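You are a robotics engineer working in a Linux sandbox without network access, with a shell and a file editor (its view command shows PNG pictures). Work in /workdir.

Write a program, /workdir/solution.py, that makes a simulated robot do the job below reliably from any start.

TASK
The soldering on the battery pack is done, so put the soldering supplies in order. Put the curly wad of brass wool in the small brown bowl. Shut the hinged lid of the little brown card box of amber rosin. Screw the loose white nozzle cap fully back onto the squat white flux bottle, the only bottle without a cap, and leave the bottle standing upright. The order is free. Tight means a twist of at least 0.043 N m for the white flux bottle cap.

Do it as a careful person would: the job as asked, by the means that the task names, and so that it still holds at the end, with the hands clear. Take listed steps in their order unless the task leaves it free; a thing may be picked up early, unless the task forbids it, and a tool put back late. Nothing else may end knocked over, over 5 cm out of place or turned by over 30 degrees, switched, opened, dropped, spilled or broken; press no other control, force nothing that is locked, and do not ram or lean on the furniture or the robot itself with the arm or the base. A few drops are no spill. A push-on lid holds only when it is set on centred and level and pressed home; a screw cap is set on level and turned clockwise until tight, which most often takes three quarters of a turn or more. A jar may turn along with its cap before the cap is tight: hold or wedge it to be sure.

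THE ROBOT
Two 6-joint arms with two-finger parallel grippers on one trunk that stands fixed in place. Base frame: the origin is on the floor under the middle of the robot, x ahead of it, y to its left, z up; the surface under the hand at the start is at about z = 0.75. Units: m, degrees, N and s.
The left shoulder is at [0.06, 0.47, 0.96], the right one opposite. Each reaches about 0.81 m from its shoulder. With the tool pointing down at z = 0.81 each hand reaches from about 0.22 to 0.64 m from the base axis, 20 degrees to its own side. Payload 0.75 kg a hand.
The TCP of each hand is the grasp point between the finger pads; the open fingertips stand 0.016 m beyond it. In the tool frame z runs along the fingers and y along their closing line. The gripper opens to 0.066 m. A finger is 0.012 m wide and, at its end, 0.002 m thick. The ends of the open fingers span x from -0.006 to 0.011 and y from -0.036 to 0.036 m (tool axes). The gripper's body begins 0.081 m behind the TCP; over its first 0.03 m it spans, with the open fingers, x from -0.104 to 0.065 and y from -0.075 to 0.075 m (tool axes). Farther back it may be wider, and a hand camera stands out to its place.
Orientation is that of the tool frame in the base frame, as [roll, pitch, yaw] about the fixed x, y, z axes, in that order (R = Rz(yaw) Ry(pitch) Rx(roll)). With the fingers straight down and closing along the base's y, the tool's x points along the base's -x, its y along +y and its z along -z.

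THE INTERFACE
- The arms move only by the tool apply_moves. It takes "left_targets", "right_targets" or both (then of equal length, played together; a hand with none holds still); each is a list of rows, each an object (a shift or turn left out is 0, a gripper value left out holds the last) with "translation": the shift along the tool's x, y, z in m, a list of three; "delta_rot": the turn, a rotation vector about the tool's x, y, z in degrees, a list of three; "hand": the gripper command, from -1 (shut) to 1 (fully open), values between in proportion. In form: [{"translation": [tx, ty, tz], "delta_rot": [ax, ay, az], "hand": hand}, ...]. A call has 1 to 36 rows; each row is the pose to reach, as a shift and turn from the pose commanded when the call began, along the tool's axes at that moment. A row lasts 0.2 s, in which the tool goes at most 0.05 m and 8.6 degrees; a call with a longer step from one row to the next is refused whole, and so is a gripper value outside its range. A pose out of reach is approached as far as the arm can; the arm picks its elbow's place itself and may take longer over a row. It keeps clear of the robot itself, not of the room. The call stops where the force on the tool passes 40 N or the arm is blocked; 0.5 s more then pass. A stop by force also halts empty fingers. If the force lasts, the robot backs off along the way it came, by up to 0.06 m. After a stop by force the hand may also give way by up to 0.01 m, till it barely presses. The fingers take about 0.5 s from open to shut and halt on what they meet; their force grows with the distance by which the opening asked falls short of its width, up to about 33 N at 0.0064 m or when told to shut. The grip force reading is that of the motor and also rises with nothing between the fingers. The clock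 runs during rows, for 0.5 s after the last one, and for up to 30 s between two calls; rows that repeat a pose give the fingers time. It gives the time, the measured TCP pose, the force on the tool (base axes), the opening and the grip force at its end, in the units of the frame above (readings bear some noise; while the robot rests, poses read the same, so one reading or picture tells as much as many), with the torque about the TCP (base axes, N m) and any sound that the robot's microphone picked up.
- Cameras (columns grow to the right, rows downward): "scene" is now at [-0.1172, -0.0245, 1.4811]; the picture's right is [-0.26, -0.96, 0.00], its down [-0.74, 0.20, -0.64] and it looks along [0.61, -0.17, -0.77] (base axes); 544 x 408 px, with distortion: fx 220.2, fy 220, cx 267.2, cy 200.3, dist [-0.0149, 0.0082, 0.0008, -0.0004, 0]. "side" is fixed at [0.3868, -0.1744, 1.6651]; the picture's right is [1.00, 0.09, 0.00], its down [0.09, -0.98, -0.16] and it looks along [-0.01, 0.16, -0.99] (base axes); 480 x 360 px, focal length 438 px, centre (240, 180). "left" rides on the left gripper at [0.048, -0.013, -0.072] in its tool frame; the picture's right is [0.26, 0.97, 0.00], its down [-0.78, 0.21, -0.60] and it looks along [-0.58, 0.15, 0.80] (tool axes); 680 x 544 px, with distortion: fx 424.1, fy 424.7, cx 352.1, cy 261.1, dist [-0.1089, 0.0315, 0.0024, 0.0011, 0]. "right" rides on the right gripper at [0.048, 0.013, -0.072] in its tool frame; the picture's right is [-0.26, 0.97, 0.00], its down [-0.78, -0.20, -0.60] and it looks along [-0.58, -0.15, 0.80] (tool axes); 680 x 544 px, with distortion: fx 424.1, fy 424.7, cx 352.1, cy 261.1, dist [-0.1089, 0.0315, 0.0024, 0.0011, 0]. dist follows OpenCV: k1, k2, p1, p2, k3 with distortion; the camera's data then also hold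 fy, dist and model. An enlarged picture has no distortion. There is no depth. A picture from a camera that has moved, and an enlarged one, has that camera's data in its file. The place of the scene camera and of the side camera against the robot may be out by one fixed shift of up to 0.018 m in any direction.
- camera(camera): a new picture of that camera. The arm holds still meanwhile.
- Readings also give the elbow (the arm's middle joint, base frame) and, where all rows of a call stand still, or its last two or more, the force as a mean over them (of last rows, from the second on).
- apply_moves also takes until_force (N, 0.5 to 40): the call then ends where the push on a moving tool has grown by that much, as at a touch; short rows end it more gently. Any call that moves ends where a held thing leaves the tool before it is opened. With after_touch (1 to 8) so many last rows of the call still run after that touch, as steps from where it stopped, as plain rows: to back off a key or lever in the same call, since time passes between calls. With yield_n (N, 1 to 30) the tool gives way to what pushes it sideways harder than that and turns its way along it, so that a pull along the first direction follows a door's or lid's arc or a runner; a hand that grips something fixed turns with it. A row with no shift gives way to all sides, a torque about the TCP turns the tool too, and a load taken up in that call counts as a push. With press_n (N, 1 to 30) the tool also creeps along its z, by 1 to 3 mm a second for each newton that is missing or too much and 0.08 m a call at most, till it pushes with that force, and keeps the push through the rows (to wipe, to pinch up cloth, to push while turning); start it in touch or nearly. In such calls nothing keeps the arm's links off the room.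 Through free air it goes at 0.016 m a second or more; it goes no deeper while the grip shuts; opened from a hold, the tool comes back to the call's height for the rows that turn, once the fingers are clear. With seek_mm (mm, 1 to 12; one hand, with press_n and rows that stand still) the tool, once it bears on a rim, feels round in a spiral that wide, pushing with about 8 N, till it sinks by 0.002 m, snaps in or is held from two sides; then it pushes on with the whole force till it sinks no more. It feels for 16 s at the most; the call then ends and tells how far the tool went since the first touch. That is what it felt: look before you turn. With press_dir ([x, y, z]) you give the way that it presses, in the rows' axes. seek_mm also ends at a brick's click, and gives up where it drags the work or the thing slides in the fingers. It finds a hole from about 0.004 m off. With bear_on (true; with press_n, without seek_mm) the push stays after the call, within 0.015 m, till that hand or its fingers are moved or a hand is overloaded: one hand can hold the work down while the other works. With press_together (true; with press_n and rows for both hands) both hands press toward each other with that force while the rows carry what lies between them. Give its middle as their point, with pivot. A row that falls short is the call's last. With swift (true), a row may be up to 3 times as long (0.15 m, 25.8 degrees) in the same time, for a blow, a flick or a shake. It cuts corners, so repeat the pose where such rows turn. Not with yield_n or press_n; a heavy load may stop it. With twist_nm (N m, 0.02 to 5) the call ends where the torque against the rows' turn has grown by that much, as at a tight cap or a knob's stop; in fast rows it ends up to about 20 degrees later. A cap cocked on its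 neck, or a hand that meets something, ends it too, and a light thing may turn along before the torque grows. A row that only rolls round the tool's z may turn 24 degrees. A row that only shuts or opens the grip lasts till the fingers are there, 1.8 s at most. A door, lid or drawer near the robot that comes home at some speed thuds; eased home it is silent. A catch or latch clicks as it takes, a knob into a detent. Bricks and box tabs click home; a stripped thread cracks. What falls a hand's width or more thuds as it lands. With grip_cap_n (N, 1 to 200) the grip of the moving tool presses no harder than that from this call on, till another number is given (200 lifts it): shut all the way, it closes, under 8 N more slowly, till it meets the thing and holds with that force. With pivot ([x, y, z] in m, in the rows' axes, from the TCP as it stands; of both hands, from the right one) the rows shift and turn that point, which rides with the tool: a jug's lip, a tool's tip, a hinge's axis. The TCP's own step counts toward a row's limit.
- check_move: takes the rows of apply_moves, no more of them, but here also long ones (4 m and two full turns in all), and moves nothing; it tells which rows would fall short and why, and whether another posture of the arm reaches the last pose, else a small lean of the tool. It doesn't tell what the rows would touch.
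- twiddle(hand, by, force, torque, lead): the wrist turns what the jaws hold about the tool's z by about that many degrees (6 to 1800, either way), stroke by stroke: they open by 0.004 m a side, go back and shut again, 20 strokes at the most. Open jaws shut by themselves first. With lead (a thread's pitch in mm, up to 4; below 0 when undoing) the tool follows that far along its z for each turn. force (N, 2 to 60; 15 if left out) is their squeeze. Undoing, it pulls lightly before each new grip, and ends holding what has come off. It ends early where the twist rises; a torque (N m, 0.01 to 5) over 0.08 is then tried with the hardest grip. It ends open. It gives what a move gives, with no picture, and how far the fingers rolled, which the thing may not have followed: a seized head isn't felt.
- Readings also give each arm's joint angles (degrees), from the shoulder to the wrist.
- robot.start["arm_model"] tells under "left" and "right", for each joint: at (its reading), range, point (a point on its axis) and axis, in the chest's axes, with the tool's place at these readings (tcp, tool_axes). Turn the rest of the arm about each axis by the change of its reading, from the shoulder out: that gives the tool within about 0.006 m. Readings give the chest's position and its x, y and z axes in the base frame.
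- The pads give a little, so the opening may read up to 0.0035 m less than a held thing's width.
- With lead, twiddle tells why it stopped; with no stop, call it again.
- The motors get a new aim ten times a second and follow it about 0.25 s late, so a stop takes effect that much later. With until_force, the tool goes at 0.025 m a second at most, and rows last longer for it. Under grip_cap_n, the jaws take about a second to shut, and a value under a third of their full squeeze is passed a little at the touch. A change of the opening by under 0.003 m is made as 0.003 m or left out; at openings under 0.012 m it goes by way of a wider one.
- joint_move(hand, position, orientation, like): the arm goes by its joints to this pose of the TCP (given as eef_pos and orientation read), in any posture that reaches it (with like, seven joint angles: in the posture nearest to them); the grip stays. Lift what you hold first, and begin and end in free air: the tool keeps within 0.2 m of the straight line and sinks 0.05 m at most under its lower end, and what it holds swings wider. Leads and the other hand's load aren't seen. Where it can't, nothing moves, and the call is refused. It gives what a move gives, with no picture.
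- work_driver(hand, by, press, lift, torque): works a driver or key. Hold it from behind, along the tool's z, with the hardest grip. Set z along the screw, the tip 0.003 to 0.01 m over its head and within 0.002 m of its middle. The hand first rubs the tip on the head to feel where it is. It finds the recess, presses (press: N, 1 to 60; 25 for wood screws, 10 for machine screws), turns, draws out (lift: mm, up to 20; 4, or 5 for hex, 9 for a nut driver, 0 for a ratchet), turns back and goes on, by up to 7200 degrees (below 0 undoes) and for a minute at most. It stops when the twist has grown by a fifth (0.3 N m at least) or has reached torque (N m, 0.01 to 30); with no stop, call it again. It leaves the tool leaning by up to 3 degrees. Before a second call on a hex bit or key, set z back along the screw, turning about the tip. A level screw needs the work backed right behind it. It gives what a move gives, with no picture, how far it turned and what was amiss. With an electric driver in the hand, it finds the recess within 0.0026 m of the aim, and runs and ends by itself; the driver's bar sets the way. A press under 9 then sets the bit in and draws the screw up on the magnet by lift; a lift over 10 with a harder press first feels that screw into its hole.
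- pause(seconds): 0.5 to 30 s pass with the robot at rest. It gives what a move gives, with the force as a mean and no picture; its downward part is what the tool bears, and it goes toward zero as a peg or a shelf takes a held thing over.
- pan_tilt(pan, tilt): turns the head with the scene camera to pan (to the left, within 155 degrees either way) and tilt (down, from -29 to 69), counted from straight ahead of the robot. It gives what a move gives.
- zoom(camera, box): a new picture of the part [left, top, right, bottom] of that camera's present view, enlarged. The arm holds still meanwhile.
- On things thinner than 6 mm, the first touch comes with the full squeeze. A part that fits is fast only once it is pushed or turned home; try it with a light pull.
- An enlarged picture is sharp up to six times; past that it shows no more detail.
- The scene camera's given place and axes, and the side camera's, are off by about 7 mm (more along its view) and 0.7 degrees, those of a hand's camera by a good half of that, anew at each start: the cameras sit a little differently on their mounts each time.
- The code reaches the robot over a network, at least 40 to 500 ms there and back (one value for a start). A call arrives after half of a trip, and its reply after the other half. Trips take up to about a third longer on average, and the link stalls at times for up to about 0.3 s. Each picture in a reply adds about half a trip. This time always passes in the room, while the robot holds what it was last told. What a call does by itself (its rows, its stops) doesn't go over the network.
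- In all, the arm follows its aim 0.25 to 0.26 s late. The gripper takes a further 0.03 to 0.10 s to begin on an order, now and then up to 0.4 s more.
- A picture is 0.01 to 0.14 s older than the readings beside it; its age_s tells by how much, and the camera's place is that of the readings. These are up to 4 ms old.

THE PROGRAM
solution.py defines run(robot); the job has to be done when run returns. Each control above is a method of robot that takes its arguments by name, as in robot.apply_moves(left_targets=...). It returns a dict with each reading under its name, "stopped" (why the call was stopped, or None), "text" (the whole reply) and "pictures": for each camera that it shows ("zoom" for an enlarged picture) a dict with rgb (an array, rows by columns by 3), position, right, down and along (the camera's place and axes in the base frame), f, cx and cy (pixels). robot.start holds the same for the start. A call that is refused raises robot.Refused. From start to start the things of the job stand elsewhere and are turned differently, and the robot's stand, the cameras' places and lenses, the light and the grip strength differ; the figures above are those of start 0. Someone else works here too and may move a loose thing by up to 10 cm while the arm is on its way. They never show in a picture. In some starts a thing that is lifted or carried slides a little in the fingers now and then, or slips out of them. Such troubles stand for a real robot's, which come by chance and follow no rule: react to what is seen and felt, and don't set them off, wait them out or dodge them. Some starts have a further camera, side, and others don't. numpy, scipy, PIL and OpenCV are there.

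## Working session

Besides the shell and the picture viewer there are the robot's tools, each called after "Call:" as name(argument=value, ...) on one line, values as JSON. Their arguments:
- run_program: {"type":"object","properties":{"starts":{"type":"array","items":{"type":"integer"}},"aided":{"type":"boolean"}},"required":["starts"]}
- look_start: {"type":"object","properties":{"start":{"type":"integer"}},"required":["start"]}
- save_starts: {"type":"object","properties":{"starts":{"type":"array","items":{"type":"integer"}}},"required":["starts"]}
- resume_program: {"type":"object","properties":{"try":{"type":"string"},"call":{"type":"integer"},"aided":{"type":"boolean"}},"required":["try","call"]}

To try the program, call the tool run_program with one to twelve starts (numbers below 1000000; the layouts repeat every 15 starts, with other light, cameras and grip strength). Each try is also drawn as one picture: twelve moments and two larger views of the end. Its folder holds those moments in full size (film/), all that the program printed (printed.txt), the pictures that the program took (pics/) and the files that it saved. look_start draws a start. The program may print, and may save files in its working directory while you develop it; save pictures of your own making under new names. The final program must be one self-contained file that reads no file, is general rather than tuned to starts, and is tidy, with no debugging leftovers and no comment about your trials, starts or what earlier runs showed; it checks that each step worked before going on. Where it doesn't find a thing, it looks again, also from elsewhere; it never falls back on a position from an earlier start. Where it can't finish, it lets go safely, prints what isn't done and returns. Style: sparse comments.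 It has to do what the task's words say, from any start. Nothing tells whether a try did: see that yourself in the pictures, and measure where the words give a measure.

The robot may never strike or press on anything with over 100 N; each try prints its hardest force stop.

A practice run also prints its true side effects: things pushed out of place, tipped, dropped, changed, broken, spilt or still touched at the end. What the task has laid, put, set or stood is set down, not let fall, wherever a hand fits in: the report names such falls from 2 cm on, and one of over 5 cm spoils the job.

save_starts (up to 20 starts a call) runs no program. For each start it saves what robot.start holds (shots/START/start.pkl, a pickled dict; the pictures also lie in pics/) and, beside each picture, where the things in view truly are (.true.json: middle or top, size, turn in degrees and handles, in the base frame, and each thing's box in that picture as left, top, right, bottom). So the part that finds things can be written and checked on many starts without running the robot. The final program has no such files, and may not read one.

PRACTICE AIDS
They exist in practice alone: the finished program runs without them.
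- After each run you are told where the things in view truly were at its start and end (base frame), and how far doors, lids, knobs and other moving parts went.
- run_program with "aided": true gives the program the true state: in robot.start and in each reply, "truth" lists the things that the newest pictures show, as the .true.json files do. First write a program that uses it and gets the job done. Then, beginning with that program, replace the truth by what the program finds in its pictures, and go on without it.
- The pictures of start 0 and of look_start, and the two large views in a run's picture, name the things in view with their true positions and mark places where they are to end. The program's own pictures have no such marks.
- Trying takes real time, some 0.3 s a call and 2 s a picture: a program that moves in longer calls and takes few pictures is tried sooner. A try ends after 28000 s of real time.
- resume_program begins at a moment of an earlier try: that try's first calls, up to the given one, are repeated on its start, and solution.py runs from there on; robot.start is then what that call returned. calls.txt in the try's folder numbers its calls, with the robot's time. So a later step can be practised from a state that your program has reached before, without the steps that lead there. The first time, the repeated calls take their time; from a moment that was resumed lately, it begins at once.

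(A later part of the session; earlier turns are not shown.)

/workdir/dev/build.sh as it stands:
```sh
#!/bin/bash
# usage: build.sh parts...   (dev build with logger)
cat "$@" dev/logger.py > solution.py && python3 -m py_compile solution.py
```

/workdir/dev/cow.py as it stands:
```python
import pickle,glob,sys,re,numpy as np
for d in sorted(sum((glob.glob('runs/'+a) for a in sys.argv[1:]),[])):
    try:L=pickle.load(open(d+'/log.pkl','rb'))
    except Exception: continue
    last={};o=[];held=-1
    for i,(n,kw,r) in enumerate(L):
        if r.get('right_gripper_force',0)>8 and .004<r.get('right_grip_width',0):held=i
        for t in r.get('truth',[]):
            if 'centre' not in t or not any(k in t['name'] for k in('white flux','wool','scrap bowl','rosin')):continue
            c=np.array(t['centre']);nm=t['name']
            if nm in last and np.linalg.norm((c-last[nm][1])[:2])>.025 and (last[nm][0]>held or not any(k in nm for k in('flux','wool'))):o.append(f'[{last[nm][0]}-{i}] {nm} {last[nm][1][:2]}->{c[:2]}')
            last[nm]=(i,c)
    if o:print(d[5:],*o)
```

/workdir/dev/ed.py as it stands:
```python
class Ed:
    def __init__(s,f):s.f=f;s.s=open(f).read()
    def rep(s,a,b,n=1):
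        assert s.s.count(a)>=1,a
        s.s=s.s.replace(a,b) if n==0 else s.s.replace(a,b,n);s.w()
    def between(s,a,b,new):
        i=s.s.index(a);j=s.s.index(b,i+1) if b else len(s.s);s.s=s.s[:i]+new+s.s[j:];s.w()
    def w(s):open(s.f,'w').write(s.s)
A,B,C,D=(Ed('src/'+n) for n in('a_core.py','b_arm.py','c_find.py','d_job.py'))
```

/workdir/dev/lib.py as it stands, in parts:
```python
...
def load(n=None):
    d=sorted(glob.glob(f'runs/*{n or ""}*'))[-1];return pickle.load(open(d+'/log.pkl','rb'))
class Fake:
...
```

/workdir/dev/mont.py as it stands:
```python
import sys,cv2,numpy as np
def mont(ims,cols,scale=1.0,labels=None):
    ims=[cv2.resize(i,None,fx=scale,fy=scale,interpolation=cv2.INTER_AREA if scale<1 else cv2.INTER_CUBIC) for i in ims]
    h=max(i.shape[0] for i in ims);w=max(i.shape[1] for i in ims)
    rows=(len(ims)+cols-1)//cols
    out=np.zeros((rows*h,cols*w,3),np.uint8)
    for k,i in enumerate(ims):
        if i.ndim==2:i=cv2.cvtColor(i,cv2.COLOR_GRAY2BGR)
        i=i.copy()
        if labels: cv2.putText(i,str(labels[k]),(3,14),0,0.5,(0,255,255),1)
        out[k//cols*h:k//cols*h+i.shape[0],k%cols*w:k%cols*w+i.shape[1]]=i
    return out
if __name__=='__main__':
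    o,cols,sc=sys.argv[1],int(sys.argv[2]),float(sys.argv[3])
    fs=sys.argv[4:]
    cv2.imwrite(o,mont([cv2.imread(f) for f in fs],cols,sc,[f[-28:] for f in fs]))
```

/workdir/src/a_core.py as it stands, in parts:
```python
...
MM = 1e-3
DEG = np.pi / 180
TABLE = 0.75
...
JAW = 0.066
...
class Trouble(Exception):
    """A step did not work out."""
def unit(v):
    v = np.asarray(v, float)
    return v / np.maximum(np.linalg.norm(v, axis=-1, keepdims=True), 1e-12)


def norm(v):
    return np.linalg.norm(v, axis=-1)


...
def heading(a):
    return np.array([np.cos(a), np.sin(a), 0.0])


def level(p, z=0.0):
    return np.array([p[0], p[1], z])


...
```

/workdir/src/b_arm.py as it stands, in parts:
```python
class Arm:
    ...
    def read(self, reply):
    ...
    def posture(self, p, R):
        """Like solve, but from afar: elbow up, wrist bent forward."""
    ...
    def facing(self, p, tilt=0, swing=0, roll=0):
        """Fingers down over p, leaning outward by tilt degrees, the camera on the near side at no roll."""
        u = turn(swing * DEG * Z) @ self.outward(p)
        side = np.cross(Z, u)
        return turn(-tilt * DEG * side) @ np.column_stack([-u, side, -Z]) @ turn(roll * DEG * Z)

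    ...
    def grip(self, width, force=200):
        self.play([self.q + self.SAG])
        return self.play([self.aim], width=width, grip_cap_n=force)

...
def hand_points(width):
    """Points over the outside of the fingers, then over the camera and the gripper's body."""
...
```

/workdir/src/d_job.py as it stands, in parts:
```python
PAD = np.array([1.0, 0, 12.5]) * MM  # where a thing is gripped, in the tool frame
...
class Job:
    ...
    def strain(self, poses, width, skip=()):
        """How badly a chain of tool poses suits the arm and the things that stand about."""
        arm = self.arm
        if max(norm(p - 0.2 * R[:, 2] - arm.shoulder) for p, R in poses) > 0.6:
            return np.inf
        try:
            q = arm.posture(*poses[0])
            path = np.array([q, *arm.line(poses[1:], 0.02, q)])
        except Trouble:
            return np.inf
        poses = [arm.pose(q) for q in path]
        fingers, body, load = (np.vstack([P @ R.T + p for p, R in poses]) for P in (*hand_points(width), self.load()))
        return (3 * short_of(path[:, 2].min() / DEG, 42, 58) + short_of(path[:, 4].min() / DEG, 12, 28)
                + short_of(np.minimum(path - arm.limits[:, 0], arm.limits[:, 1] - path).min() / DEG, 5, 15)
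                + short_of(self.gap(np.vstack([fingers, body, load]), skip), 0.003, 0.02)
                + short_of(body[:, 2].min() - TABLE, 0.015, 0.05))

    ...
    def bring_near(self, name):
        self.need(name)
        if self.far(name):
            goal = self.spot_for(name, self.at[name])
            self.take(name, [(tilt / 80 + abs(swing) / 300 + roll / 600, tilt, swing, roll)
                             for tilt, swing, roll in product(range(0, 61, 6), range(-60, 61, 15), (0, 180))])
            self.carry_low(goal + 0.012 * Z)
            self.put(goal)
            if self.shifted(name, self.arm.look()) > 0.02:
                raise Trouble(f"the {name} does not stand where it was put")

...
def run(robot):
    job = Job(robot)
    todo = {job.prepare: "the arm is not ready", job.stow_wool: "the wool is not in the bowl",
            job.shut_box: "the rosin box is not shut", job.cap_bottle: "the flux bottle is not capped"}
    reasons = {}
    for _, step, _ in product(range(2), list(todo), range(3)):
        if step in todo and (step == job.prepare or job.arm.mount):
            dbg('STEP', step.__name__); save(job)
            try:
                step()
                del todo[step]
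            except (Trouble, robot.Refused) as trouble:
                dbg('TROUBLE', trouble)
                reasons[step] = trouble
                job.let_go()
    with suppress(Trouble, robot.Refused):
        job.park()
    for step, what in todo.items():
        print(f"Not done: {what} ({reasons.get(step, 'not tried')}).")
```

View /workdir/view/a.png

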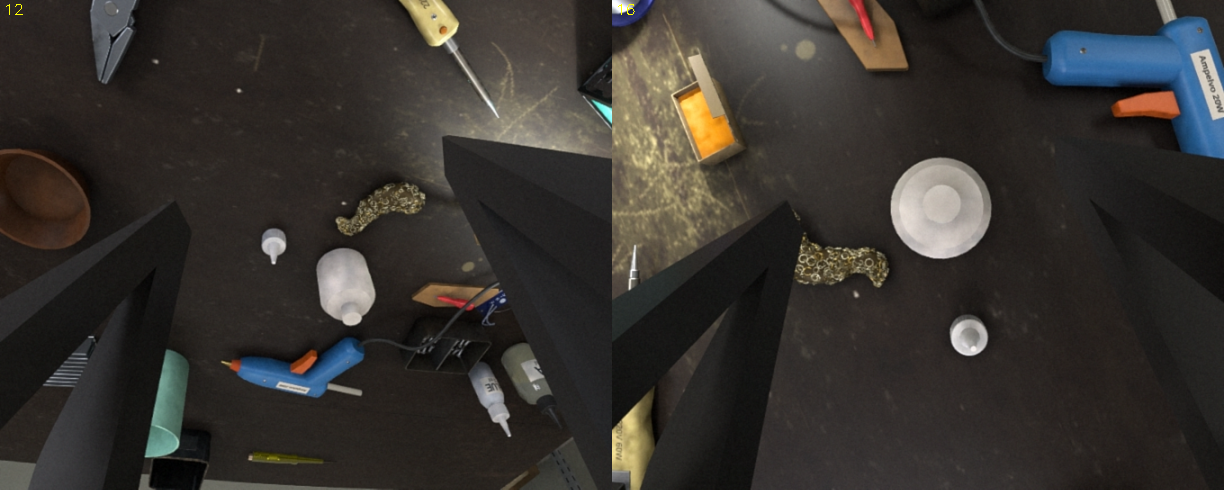

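```bash
cd /workdir && cat > dev/t21.py <<'E'
exec(open('dev/lib.py').read())
L=load('028_start141');job=Job(Fake(L));arm=job.arm
for height in (.034,.042):
  for rho in (.73,.74,.75,.76,.77):
    p=level(arm.shoulder,TABLE)+rho*unit([.54,.42,0]);job.at={'bottle':p};back=.07-height+.02
    def grasp(R,behind=0.,above=0.):return p+height*Z-R@(PAD+behind*Z)+above*Z,R
    for tilt,swing in product((54,57,60,63,66,69),(-10,)):
        R=arm.facing(p,tilt,swing,0)
        try:q=arm.posture(*grasp(R))/DEG;q0=arm.posture(*grasp(R,back))/DEG
        except Trouble:continue
        b=hand_points(JAW)[1]@R.T+grasp(R)[0]
        if 42<q[2]<50:print(height,rho,tilt,swing,q,q0[3:],'clear %.0f'%((b[:,2].min()-TABLE)/MM),'%.1f'%job.strain([grasp(R,back),grasp(R),grasp(R,above=.02)],JAW,['bottle']))
E
python3 dev/t21.py; grep -h "clasp" runs/020_start11/dbg.txt runs/021_start106/dbg.txt runs/028_start141/dbg.txt runs/028_start145/dbg.txt| grep "w 0.04" | cut -c1-200
python3 - <<'E'
import pickle,glob,numpy as np
o=[]
for d in glob.glob('runs/02[0-28]_*')[:22]:
    L=pickle.load(open(d+'/log.pkl','rb'))
    for n,kw,r in L:
        if n=='apply_moves' and 'right_ft_force' in r:o.append((r['right_joint angles'][3],np.linalg.norm(r['right_ft_force'])))
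o=np.array(o)
for a in range(40,80,4):
    m=(o[:,0]>=a)&(o[:,0]<a+4)
    if m.any():print(a,m.sum(),o[m,1].max().round(1))
E
```

```text
0.034 0.74 54 -10 [ 40.84  65.44  48.36 -39.52  16.61  46.02] [-65.04  12.55  72.86] clear 24 23.7
0.034 0.75 57 -10 [ 40.93  67.73  45.47 -46.61  15.15  52.77] [-82.18  12.01  89.84] clear 19 25.3
0.034 0.75 60 -10 [ 41.06  67.32  48.31 -66.32  12.48  72.47] [-107.27   13.06  115.  ] clear 14 64.7
0.034 0.76 63 -10 [ 41.13  70.07  44.57 -75.76  12.19  81.53] [-119.32   14.85  126.84] clear 9 46.7
0.034 0.76 66 -10 [ 41.24  70.11  46.61 -99.5   12.39 105.22] [-132.79   18.4   140.35] clear 4 46.5
0.034 0.76 69 -10 [  41.34   70.44   48.1  -118.47   14.34  124.12] [-141.32   22.5   148.91] clear -0 46.4
0.042 0.74 54 -10 [ 40.84  64.45  48.74 -38.27  17.08  44.71] [-58.62  13.18  66.19] clear 32 3.0
0.042 0.75 54 -10 [ 40.79  67.54  42.35 -32.44  19.75  38.54] [-51.39  14.35  58.72] clear 32 25.4
0.042 0.75 57 -10 [ 40.93  66.7   45.96 -45.19  15.52  51.31] [-74.34  12.21  81.72] clear 27 24.5
0.042 0.75 60 -10 [ 41.06  66.26  48.85 -64.19  12.7   70.29] [-100.1    12.49  107.54] clear 22 43.9
0.042 0.76 60 -10 [ 41.01  69.3   42.51 -52.41  14.41  58.16] [-90.54  12.23  97.71] clear 22 26.5
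0.042 0.76 63 -10 [ 41.13  68.95  45.24 -73.79  12.31  79.51] [-113.29   13.89  120.5 ] clear 17 25.7
0.042 0.76 66 -10 [ 41.24  68.96  47.33 -97.6   12.32 103.28] [-128.83   17.06  136.07] clear 12 45.4
0.042 0.76 69 -10 [  41.34   69.27   48.88 -117.11   14.16  122.72] [-138.71   20.95  145.96] clear 8 45.3
0.042 0.77 69 -10 [  41.28   72.22   42.61 -104.27   12.93  109.49] [-134.92   19.34  141.87] clear 8 48.1
[95] clasp p [624.48 -62.47 798.2 ] q5 -0.02 lead [ 0.01 -1.7  -0.19 -0.47 -0.36  0.42] F [-12.2, -8.1, 0.6] Mz -0.06 w 0.0476 12. 
[86] clasp p [ 627.71 -103.72  798.26] q5 -4.51 lead [-0.01 -1.72 -0.24  0.32 -0.22 -0.52] F [-2.0, -2.0, 0.4] Mz -0.01 w 0.0478 12. 
[89] clasp p [594.61 -59.3  792.43] q5 -0.23 lead [-0.   -1.81 -0.04  0.11 -0.29 -0.02] F [7.8, 5.4, -1.3] Mz 0.07 w 0.0476 11.6 
[100] clasp p [560.91   7.83 793.76] q5 34.95 lead [ 0.03 -1.63 -0.34 -0.08 -0.16  0.1 ] F [7.2, 7.3, -0.1] Mz -0.11 w 0.0477 11.7 
40 14 31.4
44 126 30.4
48 16 32.4
52 116 31.1
56 291 29.0
60 265 28.0
64 182 26.9
68 711 26.6
72 918 34.7
76 267 31.3
```

```bash
cd /workdir && cat > dev/t21.py <<'E'
exec(open('dev/lib.py').read())
L=load('028_start141');job=Job(Fake(L));arm=job.arm
print(arm.limits.T/DEG)
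for height in (.034,.042):
  for rho in (.73,.74,.75,.76):
    p=level(arm.shoulder,TABLE)+rho*unit([.54,.42,0]);job.at={'bottle':p};back=.07-height+.02
    def grasp(R,behind=0.,above=0.):return p+height*Z-R@(PAD+behind*Z)+above*Z,R
    res=[]
    for tilt,swing in product(range(45,67,3),(-15,-10,-5,0,5,10,15)):
        R=arm.facing(p,tilt,swing,0);res.append((round(job.strain([grasp(R,back),grasp(R),grasp(R,above=.02)],JAW,['bottle']),1),tilt,swing))
    print(height,rho,[tuple(map(float,r)) for r in sorted(res)[:3]])
    c,t,s=min(res);R=arm.facing(p,t,s)
    for g in (grasp(R,back),grasp(R)):print('   ',arm.posture(*g)/DEG)
E
python3 dev/t21.py
```

```text
[[-175. -104.    2. -175. -105. -175.]
 [ 175.   70.  178.  175.  126.  175.]]
0.034 0.73 [(2.1, 57.0, -15.0), (2.1, 57.0, 15.0), (2.2, 54.0, -15.0)]
    [ 44.32  50.94  74.01 -89.98  17.87 102.04]
    [ 42.57  63.51  54.33 -68.11  17.75  78.14]
0.034 0.74 [(23.3, 57.0, -10.0), (23.3, 57.0, 10.0), (23.4, 57.0, -15.0)]
    [ 42.16  51.63  72.56 -91.49  11.96  99.39]
    [ 40.99  64.92  51.36 -56.23  13.26  62.72]
0.034 0.75 [(25.3, 57.0, -10.0), (26.0, 57.0, -15.0), (26.0, 57.0, 15.0)]
    [ 42.08  53.45  68.76 -82.18  12.01  89.84]
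    [ 40.93  67.73  45.47 -46.61  15.15  52.77]
0.034 0.76 [(46.5, 66.0, -10.0), (46.5, 66.0, 10.0), (46.7, 63.0, -10.0)]
    [  42.54   56.35   71.15 -132.79   18.4   140.35]
    [ 41.24  70.11  46.61 -99.5   12.39 105.22]
0.042 0.73 [(1.6, 57.0, -15.0), (1.6, 57.0, 15.0), (1.7, 54.0, -15.0)]
    [ 44.05  51.61  71.77 -85.22  17.72  96.89]
    [ 42.57  62.5   54.74 -66.38  17.98  76.32]
0.042 0.74 [(2.5, 60.0, -15.0), (2.5, 60.0, 15.0), (2.5, 63.0, -15.0)]
    [ 44.22  53.59  70.27 -96.05  18.49 107.41]
    [ 42.68  64.81  51.9  -74.54  17.75  84.  ]
0.042 0.75 [(23.9, 63.0, -15.0), (23.9, 63.0, 15.0), (24.3, 60.0, -15.0)]
    [  44.35   55.77   68.4  -105.27   19.79  116.29]
    [ 42.78  67.42  48.48 -81.87  17.86  90.78]
0.042 0.76 [(25.7, 63.0, -10.0), (25.7, 63.0, 10.0), (26.5, 60.0, -10.0)]
    [  42.18   56.47   66.9  -113.29   13.89  120.5 ]
    [ 41.13  68.95  45.24 -73.79  12.31  79.51]
```

```bash
cd /workdir && python3 - <<'E'
exec(open('dev/ed.py').read())
D.rep(".min() / DEG, 5, 15)",".min() / DEG, 2, 15)")
D.rep("product(range(0, 61, 6), range(-60, 61, 15), (0, 180))])","product(range(0, 61, 3), range(-60, 61, 15), (0, 180))])")
E
cat > dev/f2.py <<'E'


_ch=Job.carry_high;_N_DROP=[0]
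def _c2(self,goal):
    if _N_DROP[0]<2:
        _N_DROP[0]+=1;arm=self.arm
        rng=np.random.default_rng(int(abs(arm.q[0])*1e6))
        if _N_DROP[0]==1: c=level(self.at['wool']+(goal-self.at['wool'])*rng.uniform(.1,.6),TABLE+.12)
        else: c=level(goal+rng.uniform(.03,.045)*heading(rng.uniform(0,6.3)),TABLE+.06)
        _ch(self,c)
        self.arm.grip(.045);raise Trouble('injected drop')
    _ch(self,goal)
Job.carry_high=_c2
Job.shut_box=lambda s:None
Job.cap_bottle=lambda s:None
_lg=Job.let_go
def _lg2(self):
    if self.arm.width>.04:self.held=None
    _lg(self)
Job.let_go=_lg2
E
dev/build.sh src/*.py dev/x_common.py dev/f2.py && echo ok
```

```text
ok
```

Call:
run_program(starts=[135,137,139,141], aided=true)

```text
start 135: the program ran to its end; ended at 163 s after 90 calls; force stops 0; side effects: none; picture: runs/029_start135/film.png
truly, at the start (base frame, m): brass wool wad middle [0.479, -0.039, 0.758], turned 97.0 degrees; brown scrap bowl middle [0.516, -0.245, 0.764], turned -114.0 degrees; rosin box lid middle [0.469, 0.07, 0.779], turned to 110.0 degrees (shut 0.0, open 140.0); white flux bottle middle [0.567, -0.031, 0.785], turned 132.0 degrees; white balance wire middle [0.272, 0.115, 0.797]; red balance wire middle [0.281, 0.131, 0.798]; yellow balance wire middle [0.278, 0.14, 0.795]; red power lead middle [0.225, 0.112, 0.79]; combination pliers middle [0.352, -0.251, 0.758], turned -90.0 degrees; iron switch middle [0.304, -0.115, 0.773], turned to -12.0 degrees (shut -12.0, open 12.0); pliers handle middle [0.324, -0.273, 0.758], turned to 0.0 degrees (shut 0.0, open 32.0); bare battery pack middle [0.297, 0.124, 0.773], turned -106.0 degrees; soldering iron middle [0.328, -0.067, 0.76], turned -118.0 degrees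; grey power lead middle [0.359, 0.191, 0.779]; work lamp head middle [0.512, 0.243, 0.919], turned to -0.0 degrees (shut -35.0, open 35.0); solder wire middle [0.413, 0.192, 0.78]
truly, at the end (base frame, m): brass wool wad middle [0.516, -0.248, 0.763], turned -21.0 degrees; brown scrap bowl middle [0.514, -0.246, 0.764], turned -114.0 degrees; rosin box lid middle [0.469, 0.07, 0.779], turned to 110.0 degrees (shut 0.0, open 140.0); white flux bottle middle [0.567, -0.031, 0.785], turned 132.0 degrees; combination pliers middle [0.352, -0.251, 0.758], turned -90.0 degrees; pliers handle middle [0.324, -0.273, 0.758], turned to 0.0 degrees (shut 0.0, open 32.0); iron switch middle [0.304, -0.115, 0.773], turned to -12.0 degrees (shut -12.0, open 12.0); soldering iron middle [0.328, -0.067, 0.76], turned -118.0 degrees; work lamp head middle [0.512, 0.243, 0.919], turned to -0.0 degrees (shut -35.0, open 35.0); white flux bottle cap middle [0.54, -0.115, 0.768], turned -90.0 degrees; yellow balance wire middle [0.278, 0.14, 0.795]; red balance wire middle [0.281, 0.131, 0.798]; white balance wire middle [0.272, 0.115, 0.797]; grey power lead middle [0.359, 0.191, 0.779]; tweezers leg middle [0.287, 0.237, 0.754], turned to -0.0 degrees (shut 0.0, open 5.0); steel tweezers middle [0.287, 0.251, 0.754], turned -69.0 degrees
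truly, parts that move: rosin box lid turns from 0 (shut) to 140 (open) degrees: 110 at the start, 110 to 110 on the way, 110 at the end; iron switch turns from -12 (shut) to 12 (open) degrees: -12 at the start, -12 to -12 on the way, -12 at the end; pliers handle turns from 0 (shut) to 32 (open) degrees: 0 at the start, 0 to 0 on the way, 0 at the end; work lamp head turns from -35 (shut) to 35 (open) degrees: -0 at the start, -0 to -0 on the way, -0 at the end; tweezers leg turns from 0 (shut) to 5 (open) degrees: -0 at the start, -0 to -0 on the way, -0 at the end; glue gun trigger turns from 0 (shut) to 20 (open) degrees: -0 at the start, -0 to -0 on the way, -0 at the end

start 137: the program ran to its end; ended at 136 s after 96 calls; force stops 0; side effects: none; picture: runs/029_start137/film.png
truly, at the start (base frame, m): brass wool wad middle [0.434, -0.117, 0.758], turned -90.0 degrees; brown scrap bowl middle [0.527, -0.325, 0.764], turned 69.0 degrees; rosin box lid middle [0.469, 0.02, 0.779], turned to 110.0 degrees (shut 0.0, open 140.0); white flux bottle middle [0.516, -0.092, 0.785], turned 15.0 degrees; red balance wire middle [0.281, 0.081, 0.798]; yellow balance wire middle [0.278, 0.09, 0.795]; white balance wire middle [0.272, 0.065, 0.797]; grey power lead middle [0.359, 0.141, 0.779]; bare battery pack middle [0.297, 0.074, 0.773], turned -106.0 degrees; work lamp head middle [0.512, 0.194, 0.919], turned to -0.0 degrees (shut -35.0, open 35.0); solder wire middle [0.413, 0.142, 0.78]; red power lead middle [0.225, 0.062, 0.79]; solder spool middle [0.425, 0.14, 0.763], turned -90.0 degrees; pink wire offcut middle [0.371, 0.15, 0.751]; steel tweezers middle [0.287, 0.201, 0.754], turned -69.0 degrees; tweezers leg middle [0.287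, 0.187, 0.754], turned to -0.0 degrees (shut 0.0, open 5.0)
truly, at the end (base frame, m): brass wool wad middle [0.534, -0.322, 0.765], turned 73.0 degrees; brown scrap bowl middle [0.529, -0.328, 0.764], turned 70.0 degrees; rosin box lid middle [0.469, 0.02, 0.779], turned to 110.0 degrees (shut 0.0, open 140.0); white flux bottle middle [0.516, -0.092, 0.785], turned 15.0 degrees; iron switch middle [0.304, -0.165, 0.773], turned to -12.0 degrees (shut -12.0, open 12.0); soldering iron middle [0.328, -0.117, 0.76], turned -118.0 degrees; combination pliers middle [0.352, -0.301, 0.758], turned -90.0 degrees; pliers handle middle [0.325, -0.323, 0.758], turned to 0.0 degrees (shut 0.0, open 32.0); white flux bottle cap middle [0.54, -0.165, 0.768], turned -90.0 degrees; work lamp head middle [0.512, 0.194, 0.919], turned to -0.0 degrees (shut -35.0, open 35.0); direct socket middle [0.414, 0.382, 0.805], turned -88.0 degrees; test bulb middle [0.47, 0.454, 0.876], turned -88.0 degrees; rosin box middle [0.45, 0.02, 0.757], turned -90.0 degrees; grey spare knob middle [0.366, 0.39, 0.785], turned to -0.0 degrees (shut -135.0, open 135.0); yellow balance wire middle [0.278, 0.09, 0.795]; red balance wire middle [0.281, 0.081, 0.798]
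truly, parts that move: rosin box lid turns from 0 (shut) to 140 (open) degrees: 110 at the start, 110 to 110 on the way, 110 at the end; work lamp head turns from -35 (shut) to 35 (open) degrees: -0 at the start, -0 to -0 on the way, -0 at the end; tweezers leg turns from 0 (shut) to 5 (open) degrees: -0 at the start, -0 to -0 on the way, -0 at the end; pliers handle turns from 0 (shut) to 32 (open) degrees: 0 at the start, 0 to 0 on the way, 0 at the end; iron switch turns from -12 (shut) to 12 (open) degrees: -12 at the start, -12 to -12 on the way, -12 at the end; grey spare knob turns from -135 (shut) to 135 (open) degrees: -0 at the start, -0 to -0 on the way, -0 at the end; black spare knob turns from -135 (shut) to 135 (open) degrees: -0 at the start, -0 to -0 on the way, -0 at the end; glue gun trigger turns from 0 (shut) to 20 (open) degrees: -0 at the start, -0 to -0 on the way, -0 at the end

start 139: the program ran to its end; ended at 301 s after 177 calls; force stops 0; side effects: none; picture: runs/029_start139/film.png
truly, at the start (base frame, m): brass wool wad middle [0.443, -0.08, 0.758], turned -76.0 degrees; brown scrap bowl middle [0.564, -0.208, 0.764], turned -129.0 degrees; rosin box lid middle [0.469, 0.07, 0.779], turned to 110.0 degrees (shut 0.0, open 140.0); white flux bottle middle [0.543, -0.048, 0.785], turned 158.0 degrees; red balance wire middle [0.281, 0.131, 0.798]; white balance wire middle [0.272, 0.115, 0.797]; yellow balance wire middle [0.278, 0.14, 0.795]; red power lead middle [0.225, 0.112, 0.79]; iron switch middle [0.304, -0.115, 0.773], turned to -12.0 degrees (shut -12.0, open 12.0); bare battery pack middle [0.297, 0.124, 0.773], turned -106.0 degrees; combination pliers middle [0.352, -0.251, 0.758], turned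 -90.0 degrees; soldering iron middle [0.328, -0.067, 0.76], turned -118.0 degrees; pliers handle middle [0.324, -0.273, 0.758], turned to 0.0 degrees (shut 0.0, open 32.0); work lamp head middle [0.512, 0.243, 0.919], turned to -0.0 degrees (shut -35.0, open 35.0); grey power lead middle [0.359, 0.191, 0.779]; solder wire middle [0.413, 0.192, 0.78]
truly, at the end (base frame, m): brass wool wad middle [0.567, -0.208, 0.765], turned 103.0 degrees; brown scrap bowl middle [0.57, -0.207, 0.764], turned -131.0 degrees; rosin box lid middle [0.469, 0.07, 0.779], turned to 110.0 degrees (shut 0.0, open 140.0); white flux bottle middle [0.543, -0.048, 0.785], turned 158.0 degrees; combination pliers middle [0.352, -0.253, 0.758], turned -93.0 degrees; pliers handle middle [0.323, -0.274, 0.758], turned to 0.0 degrees (shut 0.0, open 32.0); iron switch middle [0.304, -0.115, 0.773], turned to -12.0 degrees (shut -12.0, open 12.0); soldering iron middle [0.328, -0.067, 0.76], turned -118.0 degrees; work lamp head middle [0.512, 0.243, 0.919], turned to -0.0 degrees (shut -35.0, open 35.0); white flux bottle cap middle [0.54, -0.115, 0.768], turned -90.0 degrees; yellow balance wire middle [0.278, 0.14, 0.795]; red balance wire middle [0.281, 0.131, 0.798]; white balance wire middle [0.272, 0.115, 0.797]; grey power lead middle [0.359, 0.191, 0.779]; tweezers leg middle [0.287, 0.237, 0.754], turned to -0.0 degrees (shut 0.0, open 5.0); steel tweezers middle [0.287, 0.251, 0.754], turned -69.0 degrees
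truly, parts that move: rosin box lid turns from 0 (shut) to 140 (open) degrees: 110 at the start, 110 to 110 on the way, 110 at the end; iron switch turns from -12 (shut) to 12 (open) degrees: -12 at the start, -12 to -12 on the way, -12 at the end; pliers handle turns from 0 (shut) to 32 (open) degrees: 0 at the start, 0 to 0 on the way, 0 at the end; work lamp head turns from -35 (shut) to 35 (open) degrees: -0 at the start, -0 to -0 on the way, -0 at the end; tweezers leg turns from 0 (shut) to 5 (open) degrees: -0 at the start, -0 to -0 on the way, -0 at the end; glue gun trigger turns from 0 (shut) to 20 (open) degrees: -0 at the start, -0 to -0 on the way, -0 at the end

start 141: the program ran to its end; ended at 216 s after 128 calls; force stops 0; side effects: none; picture: runs/029_start141/film.png
truly, at the start (base frame, m): brass wool wad middle [0.518, -0.029, 0.758], turned -110.0 degrees; brown scrap bowl middle [0.563, -0.26, 0.764], turned 160.0 degrees; rosin box lid middle [0.519, 0.07, 0.779], turned to 110.0 degrees (shut 0.0, open 140.0); white flux bottle middle [0.603, -0.054, 0.785], turned 94.0 degrees; red balance wire middle [0.331, 0.131, 0.798]; white balance wire middle [0.322, 0.115, 0.797]; yellow balance wire middle [0.328, 0.14, 0.795]; red power lead middle [0.275, 0.112, 0.79]; iron switch middle [0.354, -0.115, 0.773], turned to -12.0 degrees (shut -12.0, open 12.0); bare battery pack middle [0.347, 0.124, 0.773], turned -106.0 degrees; soldering iron middle [0.378, -0.067, 0.76], turned -118.0 degrees; grey power lead middle [0.409, 0.191, 0.779]; work lamp head middle [0.562, 0.244, 0.919], turned to -0.0 degrees (shut -35.0, open 35.0); combination pliers middle [0.402, -0.251, 0.758], turned -90.0 degrees; solder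 wire middle [0.463, 0.192, 0.78]; pliers handle middle [0.375, -0.273, 0.758], turned to 0.0 degrees (shut 0.0, open 32.0)
truly, at the end (base frame, m): brass wool wad middle [0.567, -0.261, 0.763], turned 75.0 degrees; brown scrap bowl middle [0.565, -0.262, 0.764], turned 163.0 degrees; rosin box lid middle [0.519, 0.07, 0.779], turned to 110.0 degrees (shut 0.0, open 140.0); white flux bottle middle [0.603, -0.054, 0.785], turned 94.0 degrees; combination pliers middle [0.402, -0.251, 0.758], turned -90.0 degrees; iron switch middle [0.354, -0.115, 0.773], turned to -12.0 degrees (shut -12.0, open 12.0); pliers handle middle [0.375, -0.273, 0.758], turned to 0.0 degrees (shut 0.0, open 32.0); soldering iron middle [0.378, -0.067, 0.76], turned -118.0 degrees; yellow balance wire middle [0.328, 0.14, 0.795]; red balance wire middle [0.331, 0.131, 0.798]; white balance wire middle [0.322, 0.115, 0.797]; white flux bottle cap middle [0.59, -0.115, 0.768], turned -90.0 degrees; red power lead middle [0.275, 0.112, 0.79]; work lamp head middle [0.562, 0.244, 0.919], turned to -0.0 degrees (shut -35.0, open 35.0); iron cord middle [0.382, -0.344, 0.683]; tweezers leg middle [0.337, 0.237, 0.754], turned to -0.0 degrees (shut 0.0, open 5.0)
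truly, parts that move: rosin box lid turns from 0 (shut) to 140 (open) degrees: 110 at the start, 110 to 110 on the way, 110 at the end; iron switch turns from -12 (shut) to 12 (open) degrees: -12 at the start, -12 to -12 on the way, -12 at the end; work lamp head turns from -35 (shut) to 35 (open) degrees: -0 at the start, -0 to -0 on the way, -0 at the end; pliers handle turns from 0 (shut) to 32 (open) degrees: 0 at the start, 0 to 0 on the way, 0 at the end; tweezers leg turns from 0 (shut) to 5 (open) degrees: -0 at the start, -0 to -0 on the way, -0 at the end; glue gun trigger turns from 0 (shut) to 20 (open) degrees: -0 at the start, -0 to -0 on the way, -0 at the end
```

```bash
cd /workdir && for s in 135 137 139 141; do echo == $s; grep -E "TROUBLE|clasp|in bowl|wool down" runs/029_start$s/dbg.txt | sed -E 's/q5.*Mz//' | cut -c1-130 ; done; grep -E "sight wool|best" runs/029_start139/dbg.txt | awk -F'[][]' '$2>35' | cut -c1-120 | head -24
```

```text
== 135
[35] clasp p [479.44 -49.03 772.87]  -0.05 w 0.0223 11.7 
[39] TROUBLE injected drop
[54] clasp p [ 492.87 -123.54  766.57]  -0.03 w 0.0224 12.2 
[58] TROUBLE injected drop
[74] clasp p [ 541.79 -323.2   769.51]  -0.03 w 0.0219 11.5 
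[80] wool down p [ 503.48 -238.38  782.51]  0.01 w 0.0218 11.1 
[87] in bowl [ 4.61 -4.14 11.  ] 39.66 [[0.516, -0.248, 0.763], -21.0, 174]
== 137
[32] clasp p [ 432.04 -117.66  768.29]  0.03 w 0.022 11.6 
[36] TROUBLE injected drop
[51] clasp p [ 452.81 -149.59  768.29]  0.01 w 0.0222 12.8 
[55] TROUBLE injected drop
[71] in bowl [-12.  25.  11.] 66.84 [[0.514, -0.306, 0.771], 73.0, 154]
[80] clasp p [ 513.98 -316.89  781.8 ]  0.01 w 0.0211 12.3 
[86] wool down p [ 526.09 -332.84  781.66]  0.05 w 0.0208 13. 
[93] in bowl [ 3.5  7.5 11. ] 43.42 [[0.534, -0.322, 0.765], 73.0, 170]
== 139
[31] clasp p [433.04 -71.73 767.27]  -0.02 w 0.0 24.7 
[48] clasp p [375.39 -50.45 770.57]  0.03 w 0.0225 12.6 
[52] TROUBLE injected drop
[67] clasp p [ 443.46 -108.86  766.95]  -0.04 w 0.0223 12.3 
[71] TROUBLE injected drop
[86] clasp p [ 463.17 -184.22  769.23]  0.02 w 0.0219 11.9 
[87] TROUBLE the arm stopped: stopped in row 5 (right hand): the held thing left the tool; the commanded pose is now the measured 
[104] clasp p [ 506.72 -167.96  777.21]  -0.05 w 0.0 23.9 
[118] clasp p [ 501.64 -151.13  767.73]  0.09 w 0.0223 12.7 
[119] TROUBLE the arm stopped: stopped in row 7 (right hand): the held thing left the tool; the commanded pose is now the measured
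[139] clasp p [ 416.09 -230.51  769.35]  -0.07 w 0.02 11.8 
[140] TROUBLE the arm stopped: stopped in row 6 (right hand): the held thing left the tool; the commanded pose is now the measured
[159] clasp p [ 432.39 -229.8   768.89]  0.03 w 0.0214 11.7 
[166] wool down p [ 566.09 -219.9   780.36]  -0.01 w 0.0214 11.9 
[174] in bowl [-3.5  1.5 11. ] 43.01 [[0.567, -0.208, 0.765], 103.0, 169]
== 141
[35] clasp p [507.71 -27.5  765.02]  -0.04 w 0.0221 12.1 
[39] TROUBLE injected drop
[56] clasp p [ 535.25 -129.89  768.97]  0.01 w 0.0221 11.9 
[60] TROUBLE injected drop
[75] clasp p [ 585.6  -168.85  772.25]  0.03 w 0.0202 14.7 
[76] TROUBLE the arm stopped: stopped in row 4 (right hand): the held thing left the tool; the commanded pose is now the measured 
[93] clasp p [ 579.58 -172.9   766.8 ]  0.17 w 0.0228 11.8 
[94] TROUBLE the arm stopped: stopped in row 5 (right hand): the held thing left the tool; the commanded pose is now the measured 
[111] clasp p [ 585.45 -165.11  769.99]  -0.11 w 0.0214 14.9 
[118] wool down p [ 555.55 -272.8   781.82]  -0.12 w 0.0212 14.8 
[125] in bowl [ 1.68  4.22 11.  ] 40.46 [[0.567, -0.261, 0.763], 75.0, 175]
[36] sight wool 0.03 False False [[0.391, -0.056, 0.758], -41.0, 0]
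[36] sight wool 0.13 False False [[0.391, -0.056, 0.758], -41.0, 0]
[36] best 0.13 [49.68 15.81 87.37  3.09 75.61  7.47]
[39] sight wool 0.22 [383.42 -59.32 750.  ] [-51.  23.] [[0.391, -0.056, 0.758], -41.0, 0]
[39] best 2.71 [ 48.92  32.67  84.55   3.06  61.59 -34.06]
[42] sight wool 0.03 [381.92 -59.32 750.  ] [-1.5  0. ] [[0.391, -0.056, 0.758], -41.0, 0]
[48] best 0. [ 42.12  38.68  63.77   3.06  76.26 -30.1 ]
[56] best 0.13 [40.32 25.96 71.58  3.09 81.24  6.93]
[59] sight wool 0.22 [ 450.27 -116.81  750.  ] [-80.   -3.5] [[0.458, -0.115, 0.758], -52.0, 0]
[59] best 2.48 [ 39.28  33.32  83.34   3.2   62.17 -34.18]
[62] sight wool 0.03 [ 449.77 -116.81  750.  ] [-0.5  0. ] [[0.458, -0.115, 0.758], -52.0, 0]
[67] best 0. [ 29.99  43.33  67.89   3.17  67.57 -30.61]
[75] best 0.13 [40.22 25.86 71.72  3.23 81.24  6.81]
[78] sight wool 0.22 [ 456.23 -193.78  750.  ] [-74.  -79.5] [[0.464, -0.191, 0.755], -125.0, 164]
[78] best 3.08 [ 28.55  29.75  89.69   3.21  59.35 -82.64]
[81] sight wool 0.03 [ 454.73 -195.28  750.  ] [-1.5 -1.5] [[0.464, -0.191, 0.755], -125.0, 164]
[86] best 0.43 [  27.93   50.8    56.07    3.3    71.62 -151.06]
[91] best 0.13 [40.12 25.98 71.49  3.28 81.32  6.77]
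[95] sight wool 0.22 [ 508.26 -185.21  750.  ] [-23.  -70.5] [[0.514, -0.184, 0.758], -38.0, 0]
[95] best 6.69 [ 32.58  38.36  73.62  -9.65  64.51 -96.05]
[98] sight wool 0.03 [ 505.76 -185.21  750.  ] [-2.5  0. ] [[0.514, -0.184, 0.758], -38.0, 0]
[106] best 6.22 [ 32.73  37.95  74.38  -9.68  64.17 -95.95]
[109] sight wool 0.03 [ 508.26 -158.21  750.  ] [ 2.5 27. ] [[0.517, -0.157, 0.758], -29.0, 0]
[109] best 3.43 [ 29.52  39.91  71.26   3.21  67.6  -71.61]
```

```bash
cd /workdir && python3 - <<'E'
exec(open('dev/ed.py').read())
D.rep("product(range(2), list(todo), range(3))","product(range(3), list(todo), range(3))")
E
dev/build.sh src/*.py dev/x_common.py && echo ok; df -h /workdir | tail -1; du -sh runs
```

```text
ok
/dev/vda        252G  8.9G   73G  11% /
7.4G	runs
```

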